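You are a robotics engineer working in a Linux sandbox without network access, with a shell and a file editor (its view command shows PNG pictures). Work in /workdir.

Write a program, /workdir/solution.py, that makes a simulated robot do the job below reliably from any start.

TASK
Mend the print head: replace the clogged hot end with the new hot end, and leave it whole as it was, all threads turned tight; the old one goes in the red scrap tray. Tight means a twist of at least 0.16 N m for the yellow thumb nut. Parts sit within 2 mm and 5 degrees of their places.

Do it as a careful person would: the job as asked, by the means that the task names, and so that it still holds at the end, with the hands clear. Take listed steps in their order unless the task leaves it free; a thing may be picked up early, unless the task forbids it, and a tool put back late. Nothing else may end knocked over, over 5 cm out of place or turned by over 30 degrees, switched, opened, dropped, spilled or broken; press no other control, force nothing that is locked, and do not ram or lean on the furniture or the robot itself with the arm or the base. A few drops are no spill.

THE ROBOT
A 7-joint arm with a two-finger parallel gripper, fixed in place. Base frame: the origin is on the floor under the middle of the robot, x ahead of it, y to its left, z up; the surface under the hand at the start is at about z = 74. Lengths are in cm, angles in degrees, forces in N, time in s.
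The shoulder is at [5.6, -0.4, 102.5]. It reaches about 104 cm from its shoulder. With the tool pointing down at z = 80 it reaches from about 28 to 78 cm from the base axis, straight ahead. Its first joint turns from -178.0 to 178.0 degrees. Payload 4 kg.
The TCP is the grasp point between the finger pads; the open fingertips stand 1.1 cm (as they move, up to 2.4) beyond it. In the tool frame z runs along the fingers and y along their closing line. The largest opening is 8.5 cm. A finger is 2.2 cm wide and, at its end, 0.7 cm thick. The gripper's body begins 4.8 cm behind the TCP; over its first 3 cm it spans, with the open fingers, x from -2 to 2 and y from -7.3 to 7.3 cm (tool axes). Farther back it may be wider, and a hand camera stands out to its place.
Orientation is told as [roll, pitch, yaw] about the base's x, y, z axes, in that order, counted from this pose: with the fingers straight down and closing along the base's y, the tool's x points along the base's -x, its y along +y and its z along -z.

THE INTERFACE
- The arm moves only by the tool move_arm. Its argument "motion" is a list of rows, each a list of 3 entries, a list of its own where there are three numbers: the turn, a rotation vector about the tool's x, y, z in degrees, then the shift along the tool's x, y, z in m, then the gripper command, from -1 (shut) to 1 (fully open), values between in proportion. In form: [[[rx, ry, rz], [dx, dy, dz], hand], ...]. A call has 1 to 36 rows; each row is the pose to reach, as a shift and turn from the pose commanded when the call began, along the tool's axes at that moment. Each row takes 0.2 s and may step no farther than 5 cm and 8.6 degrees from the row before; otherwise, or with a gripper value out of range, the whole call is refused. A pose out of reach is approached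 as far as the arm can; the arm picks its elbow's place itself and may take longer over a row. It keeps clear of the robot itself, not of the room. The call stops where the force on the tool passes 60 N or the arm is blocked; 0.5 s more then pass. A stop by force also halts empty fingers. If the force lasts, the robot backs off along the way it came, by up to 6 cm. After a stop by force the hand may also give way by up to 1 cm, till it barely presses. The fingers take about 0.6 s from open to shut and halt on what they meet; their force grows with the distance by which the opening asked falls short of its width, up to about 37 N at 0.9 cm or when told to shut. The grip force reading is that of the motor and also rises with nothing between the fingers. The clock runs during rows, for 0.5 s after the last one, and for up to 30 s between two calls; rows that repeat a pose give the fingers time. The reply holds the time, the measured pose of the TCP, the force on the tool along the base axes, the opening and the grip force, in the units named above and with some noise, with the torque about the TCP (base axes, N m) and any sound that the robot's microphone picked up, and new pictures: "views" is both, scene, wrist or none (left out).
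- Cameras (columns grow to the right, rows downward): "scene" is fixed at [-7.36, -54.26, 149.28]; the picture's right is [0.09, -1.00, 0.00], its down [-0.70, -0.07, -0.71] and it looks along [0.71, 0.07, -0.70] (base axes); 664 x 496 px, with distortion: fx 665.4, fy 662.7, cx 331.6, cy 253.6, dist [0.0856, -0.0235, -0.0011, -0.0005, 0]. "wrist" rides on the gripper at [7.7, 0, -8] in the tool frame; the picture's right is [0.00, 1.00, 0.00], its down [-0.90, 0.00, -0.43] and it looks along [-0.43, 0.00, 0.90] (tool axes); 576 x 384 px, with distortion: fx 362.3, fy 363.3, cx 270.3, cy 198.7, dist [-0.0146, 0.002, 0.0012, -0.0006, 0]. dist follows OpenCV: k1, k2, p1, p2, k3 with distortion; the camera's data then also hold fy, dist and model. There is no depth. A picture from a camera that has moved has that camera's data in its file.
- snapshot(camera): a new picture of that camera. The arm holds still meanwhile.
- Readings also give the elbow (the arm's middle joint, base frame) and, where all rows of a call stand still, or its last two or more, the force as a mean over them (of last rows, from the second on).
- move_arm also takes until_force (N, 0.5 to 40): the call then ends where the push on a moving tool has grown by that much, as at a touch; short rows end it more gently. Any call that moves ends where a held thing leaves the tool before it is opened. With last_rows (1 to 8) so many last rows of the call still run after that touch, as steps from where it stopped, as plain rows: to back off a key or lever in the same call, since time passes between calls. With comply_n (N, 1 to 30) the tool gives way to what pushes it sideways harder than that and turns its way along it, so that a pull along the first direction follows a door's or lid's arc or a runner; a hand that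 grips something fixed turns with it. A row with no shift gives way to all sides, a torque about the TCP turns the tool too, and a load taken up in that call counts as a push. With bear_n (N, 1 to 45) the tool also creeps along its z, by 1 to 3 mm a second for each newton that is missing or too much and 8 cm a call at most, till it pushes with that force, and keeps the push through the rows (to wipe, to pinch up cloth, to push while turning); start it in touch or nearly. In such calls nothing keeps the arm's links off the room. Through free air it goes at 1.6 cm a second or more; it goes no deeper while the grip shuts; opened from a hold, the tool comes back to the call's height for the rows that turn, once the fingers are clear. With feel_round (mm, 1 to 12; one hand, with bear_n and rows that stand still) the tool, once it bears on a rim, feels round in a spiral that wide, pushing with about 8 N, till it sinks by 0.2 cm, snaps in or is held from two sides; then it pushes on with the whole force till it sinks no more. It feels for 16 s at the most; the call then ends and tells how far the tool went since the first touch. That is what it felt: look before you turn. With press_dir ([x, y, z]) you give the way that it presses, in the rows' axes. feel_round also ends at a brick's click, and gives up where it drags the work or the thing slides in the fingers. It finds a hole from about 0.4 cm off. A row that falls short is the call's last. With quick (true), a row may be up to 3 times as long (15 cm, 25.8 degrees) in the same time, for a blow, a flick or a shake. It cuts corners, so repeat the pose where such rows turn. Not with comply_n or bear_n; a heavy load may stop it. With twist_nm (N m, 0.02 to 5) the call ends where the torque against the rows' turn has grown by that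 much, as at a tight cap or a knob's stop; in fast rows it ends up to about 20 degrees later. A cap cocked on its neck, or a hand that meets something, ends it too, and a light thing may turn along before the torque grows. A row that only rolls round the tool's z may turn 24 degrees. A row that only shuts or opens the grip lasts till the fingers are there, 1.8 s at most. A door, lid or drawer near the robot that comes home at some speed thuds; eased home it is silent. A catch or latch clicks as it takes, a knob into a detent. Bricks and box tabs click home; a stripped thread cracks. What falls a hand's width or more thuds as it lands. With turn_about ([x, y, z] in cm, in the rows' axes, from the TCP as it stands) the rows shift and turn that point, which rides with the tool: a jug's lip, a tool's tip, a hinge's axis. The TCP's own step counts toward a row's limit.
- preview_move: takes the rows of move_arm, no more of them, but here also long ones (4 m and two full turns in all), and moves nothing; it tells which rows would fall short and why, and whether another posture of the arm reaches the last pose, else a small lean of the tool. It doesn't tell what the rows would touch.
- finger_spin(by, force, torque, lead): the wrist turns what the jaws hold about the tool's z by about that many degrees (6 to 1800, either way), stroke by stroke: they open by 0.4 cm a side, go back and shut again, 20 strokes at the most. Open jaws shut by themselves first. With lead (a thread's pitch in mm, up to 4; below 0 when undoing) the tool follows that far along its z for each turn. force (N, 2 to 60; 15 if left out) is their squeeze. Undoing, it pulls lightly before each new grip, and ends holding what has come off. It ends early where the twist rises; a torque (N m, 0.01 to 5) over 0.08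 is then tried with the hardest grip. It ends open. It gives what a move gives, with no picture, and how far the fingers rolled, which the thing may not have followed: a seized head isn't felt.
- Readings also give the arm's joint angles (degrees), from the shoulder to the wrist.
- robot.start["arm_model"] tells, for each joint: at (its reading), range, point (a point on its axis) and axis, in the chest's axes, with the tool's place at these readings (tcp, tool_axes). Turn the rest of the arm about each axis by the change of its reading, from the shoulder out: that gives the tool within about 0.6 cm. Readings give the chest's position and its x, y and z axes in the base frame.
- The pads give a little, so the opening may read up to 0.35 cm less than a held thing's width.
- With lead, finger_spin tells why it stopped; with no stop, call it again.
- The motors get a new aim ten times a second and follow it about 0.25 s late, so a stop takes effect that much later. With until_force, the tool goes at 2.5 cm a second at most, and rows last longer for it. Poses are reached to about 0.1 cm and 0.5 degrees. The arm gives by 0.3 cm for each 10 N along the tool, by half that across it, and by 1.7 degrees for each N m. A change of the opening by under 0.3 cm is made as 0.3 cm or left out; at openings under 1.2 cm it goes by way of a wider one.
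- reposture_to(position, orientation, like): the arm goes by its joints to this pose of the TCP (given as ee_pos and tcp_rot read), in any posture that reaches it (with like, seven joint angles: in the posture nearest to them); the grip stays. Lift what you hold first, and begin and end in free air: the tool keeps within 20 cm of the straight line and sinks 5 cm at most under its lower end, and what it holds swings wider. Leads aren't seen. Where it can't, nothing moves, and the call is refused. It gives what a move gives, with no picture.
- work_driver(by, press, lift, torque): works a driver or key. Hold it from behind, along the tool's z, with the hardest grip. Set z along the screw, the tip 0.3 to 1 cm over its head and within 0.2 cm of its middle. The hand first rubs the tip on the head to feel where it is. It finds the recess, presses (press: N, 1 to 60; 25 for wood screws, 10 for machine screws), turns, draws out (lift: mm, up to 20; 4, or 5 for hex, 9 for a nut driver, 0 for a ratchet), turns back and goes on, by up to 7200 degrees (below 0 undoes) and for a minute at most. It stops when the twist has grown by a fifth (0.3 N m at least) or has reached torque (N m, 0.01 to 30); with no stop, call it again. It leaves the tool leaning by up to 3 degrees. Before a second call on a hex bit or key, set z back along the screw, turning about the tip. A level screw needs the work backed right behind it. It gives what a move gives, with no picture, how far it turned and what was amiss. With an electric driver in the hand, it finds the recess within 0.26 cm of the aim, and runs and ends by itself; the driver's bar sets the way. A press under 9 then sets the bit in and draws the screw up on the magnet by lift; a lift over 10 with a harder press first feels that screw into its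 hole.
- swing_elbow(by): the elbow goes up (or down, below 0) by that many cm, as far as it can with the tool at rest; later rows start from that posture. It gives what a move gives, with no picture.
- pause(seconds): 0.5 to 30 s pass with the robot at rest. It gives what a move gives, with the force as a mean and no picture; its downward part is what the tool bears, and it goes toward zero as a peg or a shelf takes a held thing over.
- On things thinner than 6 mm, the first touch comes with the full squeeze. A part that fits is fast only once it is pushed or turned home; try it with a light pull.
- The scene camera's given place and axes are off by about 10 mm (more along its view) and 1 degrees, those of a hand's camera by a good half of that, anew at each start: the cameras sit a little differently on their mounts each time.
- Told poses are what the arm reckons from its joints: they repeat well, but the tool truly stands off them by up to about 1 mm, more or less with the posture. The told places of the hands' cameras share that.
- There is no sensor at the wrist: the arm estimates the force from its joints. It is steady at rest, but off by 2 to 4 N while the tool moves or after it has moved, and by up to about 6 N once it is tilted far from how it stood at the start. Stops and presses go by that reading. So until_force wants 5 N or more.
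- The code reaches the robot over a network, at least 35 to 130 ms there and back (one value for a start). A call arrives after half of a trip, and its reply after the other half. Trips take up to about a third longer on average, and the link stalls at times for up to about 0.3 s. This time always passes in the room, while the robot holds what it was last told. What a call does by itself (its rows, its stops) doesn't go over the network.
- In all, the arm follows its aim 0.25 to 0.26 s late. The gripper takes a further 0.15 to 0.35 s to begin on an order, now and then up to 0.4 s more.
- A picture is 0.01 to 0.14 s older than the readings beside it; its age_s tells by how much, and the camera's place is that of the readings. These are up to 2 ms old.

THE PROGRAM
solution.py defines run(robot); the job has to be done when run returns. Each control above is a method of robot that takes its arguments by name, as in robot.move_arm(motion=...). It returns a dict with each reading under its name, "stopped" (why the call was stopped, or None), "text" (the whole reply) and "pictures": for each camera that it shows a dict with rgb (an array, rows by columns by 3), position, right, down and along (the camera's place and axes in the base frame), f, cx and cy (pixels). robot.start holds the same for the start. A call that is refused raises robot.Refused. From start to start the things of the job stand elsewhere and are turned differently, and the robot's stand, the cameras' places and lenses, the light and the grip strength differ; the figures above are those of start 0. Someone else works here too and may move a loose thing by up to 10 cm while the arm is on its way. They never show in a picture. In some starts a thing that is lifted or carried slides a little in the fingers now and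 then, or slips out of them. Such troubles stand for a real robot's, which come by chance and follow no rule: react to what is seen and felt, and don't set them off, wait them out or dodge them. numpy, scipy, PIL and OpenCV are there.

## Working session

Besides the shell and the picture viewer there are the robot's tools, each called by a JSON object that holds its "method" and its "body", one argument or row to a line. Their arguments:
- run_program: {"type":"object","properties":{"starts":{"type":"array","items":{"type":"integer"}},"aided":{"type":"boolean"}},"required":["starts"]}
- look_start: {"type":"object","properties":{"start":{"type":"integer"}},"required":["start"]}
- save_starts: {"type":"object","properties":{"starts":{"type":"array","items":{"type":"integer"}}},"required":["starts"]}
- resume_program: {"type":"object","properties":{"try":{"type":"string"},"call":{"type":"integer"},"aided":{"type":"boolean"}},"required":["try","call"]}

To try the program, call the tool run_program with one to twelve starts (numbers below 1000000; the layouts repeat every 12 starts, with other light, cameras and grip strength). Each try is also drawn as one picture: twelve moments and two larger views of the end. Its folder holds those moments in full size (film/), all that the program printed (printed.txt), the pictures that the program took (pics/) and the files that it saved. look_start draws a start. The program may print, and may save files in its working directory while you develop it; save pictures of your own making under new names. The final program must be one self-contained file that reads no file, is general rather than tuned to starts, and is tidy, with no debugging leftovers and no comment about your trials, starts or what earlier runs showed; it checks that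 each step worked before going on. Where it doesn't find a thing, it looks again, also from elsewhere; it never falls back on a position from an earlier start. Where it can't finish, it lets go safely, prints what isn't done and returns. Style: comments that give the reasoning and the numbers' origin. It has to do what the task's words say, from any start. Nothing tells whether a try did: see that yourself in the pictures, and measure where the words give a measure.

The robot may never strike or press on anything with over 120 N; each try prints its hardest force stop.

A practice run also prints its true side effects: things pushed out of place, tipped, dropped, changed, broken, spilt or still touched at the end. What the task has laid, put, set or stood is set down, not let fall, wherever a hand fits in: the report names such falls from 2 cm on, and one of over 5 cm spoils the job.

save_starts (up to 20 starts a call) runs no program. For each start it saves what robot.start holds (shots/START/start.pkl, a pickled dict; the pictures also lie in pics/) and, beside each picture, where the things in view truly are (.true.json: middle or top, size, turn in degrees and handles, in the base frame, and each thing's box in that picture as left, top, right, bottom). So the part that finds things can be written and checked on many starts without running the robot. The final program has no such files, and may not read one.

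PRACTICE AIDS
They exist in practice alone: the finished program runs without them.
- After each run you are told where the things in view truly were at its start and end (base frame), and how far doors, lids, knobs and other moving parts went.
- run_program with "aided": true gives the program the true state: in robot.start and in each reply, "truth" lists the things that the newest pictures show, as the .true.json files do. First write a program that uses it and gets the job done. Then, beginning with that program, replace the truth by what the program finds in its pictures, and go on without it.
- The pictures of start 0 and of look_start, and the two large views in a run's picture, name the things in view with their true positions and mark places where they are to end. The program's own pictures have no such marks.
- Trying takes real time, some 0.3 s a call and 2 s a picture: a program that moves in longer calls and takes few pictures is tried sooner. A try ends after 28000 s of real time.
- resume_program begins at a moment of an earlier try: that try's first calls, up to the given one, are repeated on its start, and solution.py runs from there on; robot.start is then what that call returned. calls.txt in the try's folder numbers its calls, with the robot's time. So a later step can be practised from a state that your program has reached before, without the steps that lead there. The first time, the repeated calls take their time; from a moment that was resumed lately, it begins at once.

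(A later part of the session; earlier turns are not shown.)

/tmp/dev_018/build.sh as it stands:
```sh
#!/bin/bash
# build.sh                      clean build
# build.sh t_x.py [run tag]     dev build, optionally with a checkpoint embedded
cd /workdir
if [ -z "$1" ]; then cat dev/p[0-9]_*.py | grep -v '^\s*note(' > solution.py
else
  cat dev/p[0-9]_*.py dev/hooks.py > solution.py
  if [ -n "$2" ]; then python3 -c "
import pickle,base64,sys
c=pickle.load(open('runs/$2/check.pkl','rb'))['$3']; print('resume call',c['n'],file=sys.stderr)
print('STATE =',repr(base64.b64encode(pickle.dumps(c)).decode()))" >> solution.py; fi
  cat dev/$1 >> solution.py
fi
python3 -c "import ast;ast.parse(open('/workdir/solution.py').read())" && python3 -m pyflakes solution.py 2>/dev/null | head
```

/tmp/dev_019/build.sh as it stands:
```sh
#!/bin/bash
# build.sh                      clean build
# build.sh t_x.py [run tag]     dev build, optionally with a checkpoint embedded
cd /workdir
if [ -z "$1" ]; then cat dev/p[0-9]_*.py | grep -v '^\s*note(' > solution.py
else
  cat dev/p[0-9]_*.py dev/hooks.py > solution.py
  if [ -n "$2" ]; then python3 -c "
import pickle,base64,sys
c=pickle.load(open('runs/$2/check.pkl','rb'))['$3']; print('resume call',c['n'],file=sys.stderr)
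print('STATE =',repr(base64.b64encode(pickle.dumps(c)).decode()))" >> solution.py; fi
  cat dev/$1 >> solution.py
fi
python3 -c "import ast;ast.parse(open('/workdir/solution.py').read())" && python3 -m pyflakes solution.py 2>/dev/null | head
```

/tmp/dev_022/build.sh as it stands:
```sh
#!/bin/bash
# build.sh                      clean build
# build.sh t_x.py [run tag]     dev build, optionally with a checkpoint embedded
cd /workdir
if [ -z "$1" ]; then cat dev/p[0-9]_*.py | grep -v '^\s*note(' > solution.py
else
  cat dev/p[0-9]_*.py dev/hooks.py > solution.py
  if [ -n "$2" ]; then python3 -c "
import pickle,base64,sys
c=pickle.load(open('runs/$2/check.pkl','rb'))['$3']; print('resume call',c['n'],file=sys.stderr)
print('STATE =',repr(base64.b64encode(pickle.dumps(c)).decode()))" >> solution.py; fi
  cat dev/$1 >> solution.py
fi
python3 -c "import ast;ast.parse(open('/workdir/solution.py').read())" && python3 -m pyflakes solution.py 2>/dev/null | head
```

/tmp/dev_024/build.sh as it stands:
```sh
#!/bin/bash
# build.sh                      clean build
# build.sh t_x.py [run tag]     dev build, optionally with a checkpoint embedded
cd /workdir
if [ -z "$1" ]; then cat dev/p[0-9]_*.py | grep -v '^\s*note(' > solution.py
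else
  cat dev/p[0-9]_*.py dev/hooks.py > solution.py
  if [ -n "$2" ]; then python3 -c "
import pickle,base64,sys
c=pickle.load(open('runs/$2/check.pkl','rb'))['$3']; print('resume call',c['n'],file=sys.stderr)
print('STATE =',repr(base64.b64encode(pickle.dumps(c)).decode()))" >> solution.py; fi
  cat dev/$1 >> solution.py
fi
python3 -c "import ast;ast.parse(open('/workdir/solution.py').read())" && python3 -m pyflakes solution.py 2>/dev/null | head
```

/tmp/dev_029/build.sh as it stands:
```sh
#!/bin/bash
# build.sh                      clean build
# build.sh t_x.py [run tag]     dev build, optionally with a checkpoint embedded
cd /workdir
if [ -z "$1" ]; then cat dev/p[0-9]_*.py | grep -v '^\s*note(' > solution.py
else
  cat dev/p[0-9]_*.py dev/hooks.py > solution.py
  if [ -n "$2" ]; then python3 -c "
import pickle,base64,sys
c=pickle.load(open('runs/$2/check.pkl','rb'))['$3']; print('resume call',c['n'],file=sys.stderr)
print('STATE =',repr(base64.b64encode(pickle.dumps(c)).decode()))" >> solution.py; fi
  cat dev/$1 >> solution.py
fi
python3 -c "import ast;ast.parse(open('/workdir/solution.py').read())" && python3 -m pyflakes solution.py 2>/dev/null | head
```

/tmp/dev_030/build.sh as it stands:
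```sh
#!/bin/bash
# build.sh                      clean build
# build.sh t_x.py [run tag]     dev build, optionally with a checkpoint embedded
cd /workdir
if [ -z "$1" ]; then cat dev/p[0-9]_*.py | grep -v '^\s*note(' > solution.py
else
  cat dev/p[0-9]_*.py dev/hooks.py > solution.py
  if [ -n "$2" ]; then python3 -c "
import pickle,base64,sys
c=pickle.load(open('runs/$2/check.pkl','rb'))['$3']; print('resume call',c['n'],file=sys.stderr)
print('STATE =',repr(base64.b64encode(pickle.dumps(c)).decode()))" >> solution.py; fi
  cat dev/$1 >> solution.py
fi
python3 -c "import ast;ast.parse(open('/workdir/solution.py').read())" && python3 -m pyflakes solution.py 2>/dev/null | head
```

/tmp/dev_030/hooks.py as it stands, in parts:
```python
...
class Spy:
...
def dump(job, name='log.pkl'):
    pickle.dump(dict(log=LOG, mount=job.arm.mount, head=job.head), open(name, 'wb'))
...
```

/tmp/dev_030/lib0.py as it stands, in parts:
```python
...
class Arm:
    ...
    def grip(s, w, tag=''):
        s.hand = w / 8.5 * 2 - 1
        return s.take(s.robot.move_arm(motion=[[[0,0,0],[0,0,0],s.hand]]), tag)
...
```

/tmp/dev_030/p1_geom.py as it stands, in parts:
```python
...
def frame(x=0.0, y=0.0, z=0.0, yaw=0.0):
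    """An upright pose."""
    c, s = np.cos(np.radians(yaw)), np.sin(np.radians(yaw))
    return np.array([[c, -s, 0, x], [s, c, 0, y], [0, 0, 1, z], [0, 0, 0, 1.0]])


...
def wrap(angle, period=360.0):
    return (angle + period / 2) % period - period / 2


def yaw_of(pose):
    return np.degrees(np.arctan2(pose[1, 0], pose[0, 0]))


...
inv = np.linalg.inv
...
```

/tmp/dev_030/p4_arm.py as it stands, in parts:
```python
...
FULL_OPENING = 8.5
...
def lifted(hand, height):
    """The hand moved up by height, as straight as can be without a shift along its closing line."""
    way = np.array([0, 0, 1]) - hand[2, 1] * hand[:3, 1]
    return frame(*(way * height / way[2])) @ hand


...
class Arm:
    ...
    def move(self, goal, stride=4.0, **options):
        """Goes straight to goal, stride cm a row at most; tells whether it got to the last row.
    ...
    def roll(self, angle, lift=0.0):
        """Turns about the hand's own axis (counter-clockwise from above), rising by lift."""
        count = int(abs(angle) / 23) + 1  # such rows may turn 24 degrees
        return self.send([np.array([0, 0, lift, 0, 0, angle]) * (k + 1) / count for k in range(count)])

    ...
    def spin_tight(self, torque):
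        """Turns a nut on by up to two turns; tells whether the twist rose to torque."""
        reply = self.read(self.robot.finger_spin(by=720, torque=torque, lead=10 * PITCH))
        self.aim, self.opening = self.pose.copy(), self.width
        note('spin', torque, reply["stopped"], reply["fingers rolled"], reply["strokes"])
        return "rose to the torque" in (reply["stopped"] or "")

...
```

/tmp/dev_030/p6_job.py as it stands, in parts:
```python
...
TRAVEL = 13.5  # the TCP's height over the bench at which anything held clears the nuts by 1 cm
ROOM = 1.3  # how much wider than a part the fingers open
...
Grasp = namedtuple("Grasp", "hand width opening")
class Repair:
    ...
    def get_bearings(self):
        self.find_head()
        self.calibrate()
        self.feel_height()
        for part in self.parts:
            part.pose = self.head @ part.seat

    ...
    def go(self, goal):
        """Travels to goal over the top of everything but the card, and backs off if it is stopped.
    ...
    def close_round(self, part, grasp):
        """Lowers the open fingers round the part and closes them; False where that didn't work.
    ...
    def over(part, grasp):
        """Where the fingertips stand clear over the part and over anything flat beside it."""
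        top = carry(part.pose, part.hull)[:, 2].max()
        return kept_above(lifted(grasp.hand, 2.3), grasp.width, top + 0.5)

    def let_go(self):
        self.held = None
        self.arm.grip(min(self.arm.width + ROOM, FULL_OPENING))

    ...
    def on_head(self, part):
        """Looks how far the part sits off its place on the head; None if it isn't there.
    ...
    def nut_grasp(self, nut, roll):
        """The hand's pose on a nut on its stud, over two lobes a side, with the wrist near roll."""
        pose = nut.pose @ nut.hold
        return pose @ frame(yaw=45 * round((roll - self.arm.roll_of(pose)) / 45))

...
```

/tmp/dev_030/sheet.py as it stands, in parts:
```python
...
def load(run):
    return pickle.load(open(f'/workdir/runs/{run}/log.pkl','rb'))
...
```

{"method": "run_program", "body": {
  "starts": [51,54,52,50],
  "aided": true
}}

```text
start 51: the program ran to its end; ended at 1245 s after 777 calls; force stops 0; side effects: none; picture: runs/032_start51/film.png
truly, at the start (base frame, cm): new hot end middle [26.2, -74.7, 75.4], turned -144.0 degrees; orange fan shroud middle [38.2, -59.4, 77.5], turned -135.0 degrees; black cooling fan middle [38.2, -59.4, 79.6], turned -135.0 degrees; teal fan grille middle [38.2, -59.4, 80.5], turned -135.0 degrees; yellow thumb nut middle [38.2, -56.6, 81.6], turned -135.0 degrees; yellow thumb nut middle [38.2, -62.2, 81.6], turned -135.0 degrees; clogged hot end middle [38.0, -59.2, 77.5], turned -135.0 degrees; red scrap tray top [61.5, -41.7, 74.4], turned -132.0 degrees; red scrap tray middle [61.5, -41.7, 75.4], turned -132.0 degrees
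truly, at the end (base frame, cm): new hot end middle [37.9, -59.2, 77.5], turned -135.0 degrees; orange fan shroud middle [38.2, -59.3, 77.5], turned -135.0 degrees; black cooling fan middle [38.2, -59.4, 79.6], turned -135.0 degrees; teal fan grille middle [38.2, -59.4, 80.5], turned -135.0 degrees; yellow thumb nut middle [38.2, -56.6, 81.6], turned 140.0 degrees; yellow thumb nut middle [38.2, -62.2, 81.6], turned 133.0 degrees; clogged hot end middle [60.5, -41.6, 75.5], turned -132.0 degrees; red scrap tray top [61.5, -41.7, 74.4], turned -132.0 degrees; spare part rest middle [32.8, -76.7, 75.0], turned -118.0 degrees; leaflet middle [59.4, -77.7, 87.3], turned -135.0 degrees; red scrap tray middle [61.5, -41.7, 75.4], turned -132.0 degrees
near thumb nut True z,yaw (81.6, 153.0) -> (81.6, 140.0) torque per 2.5 degrees {'zero': 0.07, 'tighten': [0.07, 0.26, 0.17, 0.12, 0.31, 0.13]}
far thumb nut True z,yaw (81.6, 147.0) -> (81.6, 133.0) torque per 2.5 degrees {'zero': 0.0, 'tighten': [0.06, 0.12, 0.29, 0.16, 0.19, 0.15]}

start 54: the program ran to its end; ended at 1207 s after 755 calls; force stops 0; side effects: none; picture: runs/032_start54/film.png
truly, at the start (base frame, cm): new hot end middle [16.4, -70.1, 75.1], turned 75.0 degrees; orange fan shroud middle [38.2, -59.4, 77.5], turned -135.0 degrees; black cooling fan middle [38.2, -59.4, 79.6], turned -135.0 degrees; teal fan grille middle [38.2, -59.4, 80.5], turned -135.0 degrees; yellow thumb nut middle [38.2, -56.6, 81.6], turned -135.0 degrees; yellow thumb nut middle [38.2, -62.2, 81.6], turned -135.0 degrees; clogged hot end middle [38.0, -59.2, 77.5], turned -135.0 degrees; red scrap tray top [61.5, -41.7, 74.4], turned -132.0 degrees; red scrap tray middle [61.5, -41.7, 75.4], turned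 -132.0 degrees
truly, at the end (base frame, cm): new hot end middle [38.0, -59.1, 77.5], turned -135.0 degrees; orange fan shroud middle [38.2, -59.4, 77.5], turned -135.0 degrees; black cooling fan middle [38.2, -59.4, 79.6], turned -135.0 degrees; teal fan grille middle [38.2, -59.4, 80.5], turned -135.0 degrees; yellow thumb nut middle [38.2, -56.6, 81.6], turned 141.0 degrees; yellow thumb nut middle [38.2, -62.2, 81.6], turned 132.0 degrees; clogged hot end middle [60.5, -41.6, 75.5], turned -132.0 degrees; red scrap tray top [61.5, -41.7, 74.4], turned -132.0 degrees; leaflet middle [49.8, -84.2, 87.3], turned -127.0 degrees; spare part rest middle [18.0, -77.0, 75.0], turned -146.0 degrees; red scrap tray middle [61.5, -41.7, 75.4], turned -132.0 degrees
near thumb nut True z,yaw (81.6, 153.0) -> (81.6, 141.0) torque per 2.5 degrees {'zero': 0.3, 'tighten': [0.44, 0.27, 0.35, 0.5, 0.35, 0.36]}
far thumb nut True z,yaw (81.6, 144.0) -> (81.6, 132.0) torque per 2.5 degrees {'zero': -0.13, 'tighten': [0.25, 0.23, 0.21, 0.33, 0.2, 0.17]}

start 52: the program ran to its end; ended at 1155 s after 736 calls; force stops 0; side effects: none; picture: runs/032_start52/film.png
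truly, at the start (base frame, cm): new hot end middle [58.2, -31.3, 75.1], turned 164.0 degrees; orange fan shroud middle [69.0, -25.0, 77.5], turned -90.0 degrees; black cooling fan middle [69.0, -25.0, 79.6], turned -90.0 degrees; teal fan grille middle [69.0, -25.0, 80.5], turned -90.0 degrees; yellow thumb nut middle [67.0, -23.0, 81.6], turned -90.0 degrees; yellow thumb nut middle [71.0, -27.0, 81.6], turned -90.0 degrees; clogged hot end middle [68.7, -25.0, 77.5], turned -90.0 degrees; red scrap tray top [73.0, 4.0, 74.4], turned -87.0 degrees
truly, at the end (base frame, cm): new hot end middle [68.7, -25.1, 77.5], turned 90.0 degrees; orange fan shroud middle [69.0, -25.0, 77.5], turned -90.0 degrees; black cooling fan middle [69.0, -25.0, 79.6], turned -90.0 degrees; teal fan grille middle [69.0, -25.0, 80.5], turned -90.0 degrees; yellow thumb nut middle [67.0, -23.0, 81.6], turned -136.0 degrees; yellow thumb nut middle [71.0, -27.0, 81.6], turned -142.0 degrees; clogged hot end middle [72.2, 3.3, 75.5], turned -87.0 degrees; red scrap tray top [73.0, 4.0, 74.4], turned -87.0 degrees; leaflet middle [92.1, -30.6, 87.3], turned -101.0 degrees; spare part rest middle [69.0, -48.0, 75.0], turned -90.0 degrees; red scrap tray middle [73.0, 4.0, 75.4], turned -87.0 degrees
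near thumb nut True z,yaw (81.6, -124.0) -> (81.6, -136.0) torque per 2.5 degrees {'zero': -0.12, 'tighten': [0.4, 0.21, 0.18, 0.09, 0.18, 0.33]}
far thumb nut True z,yaw (81.6, -130.0) -> (81.6, -142.0) torque per 2.5 degrees {'zero': 0.03, 'tighten': [0.16, 0.09, 0.24, 0.3, 0.14, 0.14]}

start 50: the program ran to its end; ended at 1373 s after 863 calls; force stops 0; side effects: none; picture: runs/032_start50/film.png
truly, at the start (base frame, cm): new hot end middle [47.0, -65.6, 75.1], turned -61.0 degrees; orange fan shroud middle [38.2, -59.4, 77.5], turned -135.0 degrees; black cooling fan middle [38.2, -59.4, 79.6], turned -135.0 degrees; teal fan grille middle [38.2, -59.4, 80.5], turned -135.0 degrees; yellow thumb nut middle [38.2, -56.6, 81.6], turned -135.0 degrees; yellow thumb nut middle [38.2, -62.2, 81.6], turned -135.0 degrees; clogged hot end middle [38.0, -59.2, 77.5], turned -135.0 degrees; red scrap tray top [61.5, -41.7, 74.4], turned -132.0 degrees; red scrap tray middle [61.5, -41.7, 75.4], turned -132.0 degrees
truly, at the end (base frame, cm): new hot end middle [38.0, -59.2, 77.5], turned -135.0 degrees; orange fan shroud middle [38.2, -59.4, 77.5], turned -135.0 degrees; black cooling fan middle [38.2, -59.4, 79.6], turned -135.0 degrees; teal fan grille middle [38.2, -59.4, 80.5], turned -135.0 degrees; yellow thumb nut middle [38.2, -56.6, 81.6], turned 112.0 degrees; yellow thumb nut middle [38.2, -62.2, 81.6], turned 147.0 degrees; clogged hot end middle [60.4, -41.8, 75.5], turned -132.0 degrees; red scrap tray top [61.5, -41.7, 74.4], turned -132.0 degrees; spare part rest middle [21.9, -75.7, 75.0], turned -135.0 degrees; leaflet middle [63.8, -69.3, 87.3], turned -138.0 degrees; red scrap tray middle [61.5, -41.7, 75.4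], turned -132.0 degrees
near thumb nut True z,yaw (81.6, 125.0) -> (81.6, 112.0) torque per 2.5 degrees {'zero': -0.03, 'tighten': [0.12, 0.13, 0.24, 0.12, 0.29, 0.11]}
far thumb nut True z,yaw (81.6, 161.0) -> (81.6, 147.0) torque per 2.5 degrees {'zero': 0.05, 'tighten': [0.13, 0.3, 0.3, 0.25, 0.47, 0.37]}
```

```bash
cd /workdir; dev/build.sh; cmp solution.py /tmp/clean_030.py && echo restored; python3 - <<'E'
import pickle,numpy as np
for run in ('031','032'):
  for s in (51,54,52,50):
    L=pickle.load(open(f'runs/{run}_start{s}/log.pkl','rb'))['log']
    print(run,s,[(r['fingers rolled'],r['strokes']) for t,k,r in L if 'finger_spin' in t])
print([r['text'] for t,k,r in L if 'finger_spin' in t][0])
print([r['text'] for t,k,r in L if t.endswith('pause')][2])
free=[r['torque'][2] for t,k,r in L if 'travel' in t and 'torque' in r]
print('free air tz',np.mean(free),np.std(free),len(free))
for t,k,r in L[-40:]:
    if 'torque' in r: print(t[-40:], r['torque'], r['tcp_rot'][2], r['joint angles'][6], r['gripper_width'], r['finger_force'])
E
grep -l "finger_spin" runs/0[01]*/solution.py | head -30 | tr '\n' ' '; ls dev
```

```text
restored
031 51 [(287.0, 4), (305.0, 4)]
031 54 [(289.0, 5), (305.0, 4)]
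031 52 [(264.0, 4), (252.0, 4)]
031 50 [(274.0, 4), (251.0, 4)]
032 51 [(261.0, 5), (251.0, 4)]
032 54 [(263.0, 4), (254.0, 4)]
032 52 [(264.0, 5), (254.0, 4)]
032 50 [(300.0, 4), (279.0, 4)]
t: 1103.2
ee_pos: [38.24, -56.51, 83.48]
tcp_rot: [0.1, 0.0, 58.0]
wrist_force: [2.1, -0.7, -0.4]
mean force: [2.23, -0.7, -0.27]
torque: [0.08, 0.23, 0.01]
gripper_width: 3.44
finger_force: 0.0
joint angles: [-63.9, 58.1, -9.3, 51.9, 8.4, 70.7, -65.9]
elbow: [21.21, -32.31, 124.8]
chest position: [0.02, 0.01, 102.48]
chest axes: [[1.0, 0.0, 0.0], [0.0, 1.0, 0.0], [0.0, 0.0, 1.0]]
fingers rolled: 300.0
strokes: 4
stopped: the twist at the wrist rose to the torque asked for
t: 1327.0
ee_pos: [38.25, -56.52, 83.47]
tcp_rot: [0.0, 0.0, 97.0]
wrist_force: [0.1, -0.6, -0.6]
mean force: [0.1, -0.69, -1.28]
torque: [0.16, 0.06, 0.13]
gripper_width: 2.28
finger_force: 43.8
joint angles: [-62.0, 57.7, -4.2, 52.3, 3.8, 70.2, -24.5]
elbow: [22.22, -31.62, 125.0]
chest position: [0.02, 0.01, 102.48]
chest axes: [[1.0, 0.0, 0.0], [0.0, 1.0, 0.0], [0.0, 0.0, 1.0]]
free air tz -0.10901477832512317 0.0698909409291765 203
824 roll/send:move_arm [-0.16, -0.25, 0.37] 87.5 -33.0 2.28 44.1
825 :pause [0.13, 0.06, 0.11] 87.2 -33.3 2.28 43.8
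826 let_go/grip/send:move_arm [-0.12, -0.11, -0.07] 86.7 -33.8 3.56 0.1
827 move/send:move_arm [-0.16, -0.1, -0.17] 86.7 -33.6 3.56 0.1
o/travel/travel/glide/move/send:move_arm [-0.04, -0.13, -0.09] 134.9 10.8 3.56 0.0
829 nut_truth/grip/send:move_arm [-0.02, -0.1, -0.1] 134.8 10.7 8.48 0.1
o/travel/travel/glide/move/send:move_arm [-0.1, -0.04, -0.06] 134.8 15.4 8.48 0.1
o/travel/travel/glide/move/send:move_arm [-0.21, -0.14, -0.04] 134.8 15.3 8.48 0.1
834 on_head/look/send:move_arm [-0.18, -0.13, -0.06] 134.8 15.3 8.48 0.1
835 grip/send:move_arm [-0.19, -0.13, -0.03] 134.8 15.3 3.64 0.0
836 go/travel/travel/move/send:move_arm [0.01, -0.06, -0.06] 137.2 17.2 3.64 0.1
o/travel/travel/glide/move/send:move_arm [0.01, -0.19, -0.06] 137.2 17.3 3.64 0.0
se_round/settle/glide/move/send:move_arm [-0.04, -0.12, -0.04] 137.2 17.3 3.64 0.1
39 close_round/settle/move/send:move_arm [0.02, -0.12, -0.09] 137.7 17.9 3.64 0.0
se_round/settle/glide/move/send:move_arm [0.16, -0.2, 0.04] 137.7 17.9 3.64 0.1
41 close_round/settle/move/send:move_arm [-0.01, -0.11, -0.18] 137.7 17.9 3.64 0.1
se_round/settle/glide/move/send:move_arm [-0.08, -0.09, 0.0] 137.7 17.9 3.64 0.1
und/lower_until_touch/move/send:move_arm [-0.03, -0.05, 0.17] 137.7 17.6 3.64 0.0
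se_round/settle/glide/move/send:move_arm [-0.03, -0.09, 0.17] 137.7 17.6 3.64 0.1
845 close_round/grip/send:move_arm [-0.09, 0.17, 0.22] 137.2 17.2 2.28 43.3
846 :pause [-0.02, -0.09, 0.05] 137.3 17.2 2.28 43.9
847 roll/send:move_arm [-0.4, 0.16, 0.41] 135.4 15.4 2.28 43.5
848 :pause [-0.03, -0.08, 0.13] 135.1 15.2 2.28 43.7
849 roll/send:move_arm [-0.3, -0.14, 0.45] 133.2 13.3 2.28 43.7
850 :pause [-0.41, -0.04, 0.3] 132.9 13.1 2.28 44.6
851 roll/send:move_arm [-0.32, 0.13, 0.45] 130.6 10.8 2.28 44.1
852 :pause [-0.08, -0.22, 0.3] 130.2 10.5 2.28 44.1
853 roll/send:move_arm [-0.26, -0.22, 0.39] 128.2 8.6 2.28 44.0
854 :pause [-0.22, 0.13, 0.25] 127.9 8.3 2.28 43.4
855 roll/send:move_arm [-0.15, -0.04, 0.56] 125.8 6.3 2.28 43.5
856 :pause [-0.18, 0.08, 0.47] 125.5 6.0 2.28 43.9
857 roll/send:move_arm [0.01, -0.1, 0.43] 123.2 3.8 2.28 44.0
858 :pause [-0.27, -0.09, 0.37] 122.9 3.5 2.28 44.0
859 let_go/grip/send:move_arm [-0.15, -0.16, 0.04] 122.4 3.0 3.56 0.1
860 move/send:move_arm [-0.19, -0.19, -0.09] 122.4 3.4 3.56 0.1
o/travel/travel/glide/move/send:move_arm [0.06, -0.07, -0.04] 134.8 15.4 3.56 0.1
862 nut_truth/grip/send:move_arm [0.06, -0.1, -0.02] 134.7 15.4 8.48 0.0
runs/004_start7/solution.py runs/005_start7/solution.py runs/006_start7/solution.py runs/017_start14/solution.py runs/018_start0/solution.py runs/018_start1/solution.py runs/018_start10/solution.py runs/018_start11/solution.py runs/018_start2/solution.py runs/018_start3/solution.py runs/018_start4/solution.py runs/018_start5/solution.py runs/018_start6/solution.py runs/018_start7/solution.py runs/018_start8/solution.py runs/018_start9/solution.py runs/019_start3/solution.py runs/019_start4/solution.py runs/019_start6/solution.py runs/019_start9/solution.py build.sh
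calls.py
geo.py
hooks.py
lib0.py
n.sh
off.py
p1_geom.py
p2_vision.py
p3_models.py
p4_arm.py
p5_find.py
p6_job.py
sheet.py
show.py
sub.py
t_all.py
t_asm.py
t_cradle.py
t_dis.py
t_drop.py
t_drop2.py
t_nut.py
t_nut2.py
t_nut3.py
t_phase1.py
t_tight.py
track.py
```

```bash
cd /workdir; python3 - <<'E'
import pickle,numpy as np
for s in (51,54,52,50):
    L=pickle.load(open(f'runs/032_start{s}/log.pkl','rb'))['log']
    q=[r['torque'][2] for t,k,r in L if t.split(' ')[-1]=='roll/send:move_arm']
    print(s,q[:6],np.mean(q[:6]).round(2),q[6:],np.mean(q[6:]).round(2))
E
cat > dev/t_curve.py <<'E'
def nut_truth(job, nut):
    job.go(job.head @ frame(*nut.seat[:2, 3], TRAVEL, 180))
    job.arm.grip(FULL_OPENING)
    r = job.robot.snapshot(camera='wrist')
    at = (job.head @ nut.seat)[:2, 3]
    ts = [t for t in r.get('truth') or [] if 'nut' in t['name'] and 'centre' in t]
    t = min(ts, key=lambda t: np.linalg.norm(np.array(t['centre'][:2]) - at))
    return t['yaw']
def take(job, nut, roll):
    arm = job.arm
    job.on_head(nut)
    seat = job.head @ nut.seat
    nut.pose = seat @ frame(yaw=yaw_of(inv(seat) @ nut.pose))
    grasp = Grasp(job.nut_grasp(nut, roll), nut.width, nut.width + ROOM)
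    arm.grip(grasp.opening); job.go(job.over(nut, grasp))
    return job.close_round(nut, grasp)
def leave(job):
    job.let_go(); job.arm.move(lifted(job.arm.aim, 4), 2.0)
def run(robot):
    robot = Spy(robot); job = Repair(robot); arm = job.arm
    try:
        job.get_bearings()
        nut = job.nuts[0]
        y0 = nut_truth(job, nut)
        for torque in (0.3, 0.3, 0.3, 0.4, 0.4, 0.4):
            take(job, nut, -100); arm.roll(200, 0.04); job.let_go()
            arm.roll(-90)
            ok = arm.spin_tight(torque); r = arm.reply
            leave(job)
            print('spin', torque, ok, r['fingers rolled'], r['strokes'], 'tighter than built by', round(wrap(y0 - nut_truth(job, nut))))
        take(job, nut, -100); arm.roll(220, 0.04); leave(job)
        a = wrap(y0 - nut_truth(job, nut))
        take(job, nut, 140); tq = []
        for k in range(56):
            arm.roll(-5.0); tq.append(arm.reply['torque'][2])
            if k > 4 and np.mean(tq[-4:]) > 0.75: break
        leave(job)
        print('curve from', round(a), 'to', round(wrap(y0 - nut_truth(job, nut))), 'rolled', 5 * len(tq), 'per 20 deg', [round(float(np.mean(tq[i:i + 4])), 2) for i in range(0, len(tq), 4)])
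    except Exception as e:
        traceback.print_exc(file=sys.stdout)
    finally: dump(job)
E
dev/build.sh t_curve.py
```

```text
51 [0.24, 0.33, 0.36, 0.25, 0.39, 0.19] 0.29 [0.25, 0.18, 0.29, 0.23, 0.26, 0.27] 0.25
54 [0.42, 0.38, 0.53, 0.46, 0.62, 0.49] 0.48 [0.37, 0.37, 0.4, 0.54, 0.36, 0.46] 0.42
52 [0.46, 0.31, 0.33, 0.37, 0.32, 0.4] 0.37 [0.27, 0.27, 0.34, 0.42, 0.45, 0.25] 0.33
50 [0.23, 0.39, 0.25, 0.23, 0.45, 0.37] 0.32 [0.41, 0.45, 0.45, 0.39, 0.56, 0.43] 0.45
```

{"method": "run_program", "body": {
  "starts": [51,52,53,55],
  "aided": true
}}

```text
start 51: the program ran to its end; ended at 472 s after 252 calls; force stops 0; side effects: none; picture: runs/033_start51/film.png
truly, at the start (base frame, cm): new hot end middle [26.2, -74.7, 75.4], turned -144.0 degrees; orange fan shroud middle [38.2, -59.4, 77.5], turned -135.0 degrees; black cooling fan middle [38.2, -59.4, 79.6], turned -135.0 degrees; teal fan grille middle [38.2, -59.4, 80.5], turned -135.0 degrees; yellow thumb nut middle [38.2, -56.6, 81.6], turned -135.0 degrees; yellow thumb nut middle [38.2, -62.2, 81.6], turned -135.0 degrees; clogged hot end middle [38.0, -59.2, 77.5], turned -135.0 degrees; red scrap tray top [61.5, -41.7, 74.4], turned -132.0 degrees; red scrap tray middle [61.5, -41.7, 75.4], turned -132.0 degrees
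truly, at the end (base frame, cm): new hot end middle [26.2, -74.7, 75.4], turned -144.0 degrees; orange fan shroud middle [38.2, -59.4, 77.5], turned -135.0 degrees; black cooling fan middle [38.2, -59.4, 79.6], turned -135.0 degrees; teal fan grille middle [38.2, -59.4, 80.5], turned -135.0 degrees; yellow thumb nut middle [38.2, -56.6, 81.6], turned -177.0 degrees; yellow thumb nut middle [38.2, -62.2, 81.6], turned -135.0 degrees; clogged hot end middle [38.0, -59.2, 77.5], turned -135.0 degrees; red scrap tray top [61.5, -41.7, 74.4], turned -132.0 degrees; spare part rest middle [32.8, -76.6, 75.0], turned -118.0 degrees; leaflet middle [59.4, -77.7, 87.3], turned -135.0 degrees; red scrap tray middle [61.5, -41.7, 75.4], turned -132.0 degrees
spin 0.3 True 203.0 4 tighter than built by 31
spin 0.3 True 186.0 3 tighter than built by 16
spin 0.3 True 183.0 4 tighter than built by 23
spin 0.4 True 219.0 5 tighter than built by 34
spin 0.4 True 177.0 4 tighter than built by 27
spin 0.4 True 185.0 4 tighter than built by 28
curve from 169 to 42 rolled 280 per 20 deg [-0.06, -0.09, -0.09, 0.02, -0.04, -0.03, -0.1, -0.0, 0.0, 0.07, 0.25, 0.39, 0.24, 0.12]

start 52: the program ran to its end; ended at 490 s after 263 calls; force stops 0; side effects: none; picture: runs/033_start52/film.png
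truly, at the start (base frame, cm): new hot end middle [58.2, -31.3, 75.1], turned 164.0 degrees; orange fan shroud middle [69.0, -25.0, 77.5], turned -90.0 degrees; black cooling fan middle [69.0, -25.0, 79.6], turned -90.0 degrees; teal fan grille middle [69.0, -25.0, 80.5], turned -90.0 degrees; yellow thumb nut middle [67.0, -23.0, 81.6], turned -90.0 degrees; yellow thumb nut middle [71.0, -27.0, 81.6], turned -90.0 degrees; clogged hot end middle [68.7, -25.0, 77.5], turned -90.0 degrees; red scrap tray top [73.0, 4.0, 74.4], turned -87.0 degrees
truly, at the end (base frame, cm): new hot end middle [58.2, -31.3, 75.1], turned 164.0 degrees; orange fan shroud middle [69.0, -25.0, 77.5], turned -90.0 degrees; black cooling fan middle [69.0, -25.0, 79.6], turned -90.0 degrees; teal fan grille middle [69.0, -25.0, 80.5], turned -90.0 degrees; yellow thumb nut middle [67.0, -23.0, 81.6], turned -134.0 degrees; yellow thumb nut middle [71.0, -27.0, 81.6], turned -90.0 degrees; clogged hot end middle [68.7, -25.0, 77.5], turned -90.0 degrees; red scrap tray top [73.0, 4.0, 74.4], turned -87.0 degrees; leaflet middle [92.1, -30.6, 87.3], turned -101.0 degrees; spare part rest middle [69.0, -48.0, 75.0], turned -90.0 degrees; red scrap tray middle [73.0, 4.0, 75.4], turned -87.0 degrees
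spin 0.3 True 213.0 4 tighter than built by 15
spin 0.3 True 351.0 6 tighter than built by 45
spin 0.3 True 177.0 3 tighter than built by 16
spin 0.4 True 232.0 4 tighter than built by 41
spin 0.4 True 177.0 4 tighter than built by 29
spin 0.4 True 189.0 4 tighter than built by 41
curve from -177 to 44 rolled 280 per 20 deg [-0.03, 0.04, -0.01, 0.05, -0.02, -0.08, -0.04, -0.1, 0.03, 0.14, 0.51, 0.35, 0.15, 0.41]

start 53: the program ran to its end; ended at 474 s after 255 calls; force stops 0; side effects: none; picture: runs/033_start53/film.png
truly, at the start (base frame, cm): new hot end middle [54.1, -28.8, 75.1], turned -127.0 degrees; orange fan shroud middle [69.0, -15.0, 77.5], turned -90.0 degrees; black cooling fan middle [69.0, -15.0, 79.6], turned -90.0 degrees; teal fan grille middle [69.0, -15.0, 80.5], turned -90.0 degrees; yellow thumb nut middle [67.0, -13.0, 81.6], turned -90.0 degrees; yellow thumb nut middle [71.0, -17.0, 81.6], turned -90.0 degrees; clogged hot end middle [68.7, -15.0, 77.5], turned -90.0 degrees; red scrap tray top [73.0, 14.0, 74.4], turned -87.0 degrees; spare part rest middle [62.0, -28.7, 75.0], turned -64.0 degrees
truly, at the end (base frame, cm): new hot end middle [54.1, -28.8, 75.1], turned -127.0 degrees; orange fan shroud middle [69.0, -15.0, 77.5], turned -90.0 degrees; black cooling fan middle [69.0, -15.0, 79.6], turned -90.0 degrees; teal fan grille middle [69.0, -15.0, 80.5], turned -90.0 degrees; yellow thumb nut middle [67.0, -13.0, 81.6], turned -136.0 degrees; yellow thumb nut middle [71.0, -17.0, 81.6], turned -90.0 degrees; clogged hot end middle [68.7, -15.0, 77.5], turned -90.0 degrees; spare part rest middle [62.0, -28.7, 75.0], turned -64.0 degrees; leaflet middle [94.3, -25.6, 87.3], turned -87.0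 degrees; red scrap tray middle [73.0, 14.0, 75.4], turned -87.0 degrees
spin 0.3 True 202.0 4 tighter than built by 15
spin 0.3 True 192.0 4 tighter than built by 32
spin 0.3 True 186.0 3 tighter than built by 16
spin 0.4 True 222.0 5 tighter than built by 36
spin 0.4 True 177.0 4 tighter than built by 25
spin 0.4 True 186.0 4 tighter than built by 31
curve from 172 to 46 rolled 280 per 20 deg [-0.01, -0.09, -0.08, -0.1, -0.06, -0.19, -0.12, -0.1, -0.07, 0.07, 0.19, 0.43, 0.21, 0.06]

start 55: the program ran to its end; ended at 495 s after 288 calls; force stops 0; side effects: none; picture: runs/033_start55/film.png
truly, at the start (base frame, cm): new hot end middle [60.3, -12.8, 75.1], turned 99.0 degrees; orange fan shroud middle [69.0, -5.0, 77.5], turned -90.0 degrees; black cooling fan middle [69.0, -5.0, 79.6], turned -90.0 degrees; teal fan grille middle [69.0, -5.0, 80.5], turned -90.0 degrees; yellow thumb nut middle [67.0, -3.0, 81.6], turned -90.0 degrees; yellow thumb nut middle [71.0, -7.0, 81.6], turned -90.0 degrees; clogged hot end middle [68.7, -5.0, 77.5], turned -90.0 degrees; red scrap tray top [73.0, 24.0, 74.4], turned -87.0 degrees
truly, at the end (base frame, cm): new hot end middle [60.3, -12.8, 75.1], turned 99.0 degrees; orange fan shroud middle [69.0, -5.0, 77.5], turned -90.0 degrees; black cooling fan middle [69.0, -5.0, 79.6], turned -90.0 degrees; teal fan grille middle [69.0, -5.0, 80.5], turned -90.0 degrees; yellow thumb nut middle [67.0, -3.0, 81.6], turned -141.0 degrees; yellow thumb nut middle [71.0, -7.0, 81.6], turned -90.0 degrees; clogged hot end middle [68.7, -5.0, 77.5], turned -90.0 degrees; spare part rest middle [69.0, -28.0, 75.0], turned -90.0 degrees; leaflet middle [93.9, -14.9, 87.3], turned -88.0 degrees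; red scrap tray middle [73.0, 24.0, 75.4], turned -87.0 degrees
spin 0.3 True 219.0 4 tighter than built by 19
spin 0.3 True 184.0 3 tighter than built by 16
spin 0.3 True 190.0 5 tighter than built by 37
spin 0.4 True 165.0 3 tighter than built by 26
spin 0.4 True 186.0 3 tighter than built by 26
spin 0.4 True 185.0 3 tighter than built by 24
curve from 164 to 51 rolled 280 per 20 deg [0.08, 0.11, 0.11, 0.14, 0.06, 0.12, 0.12, -0.01, 0.1, 0.21, 0.39, 0.56, 0.7, 0.32]
```

```bash
cd /workdir; dev/build.sh; cmp solution.py /tmp/clean_030.py && echo restored; python3 /tmp/lint.py; grep -n "truth\|open(\|pickle\|note(" solution.py
```

```text
restored
unused def run
longest 112 lines 1906
```

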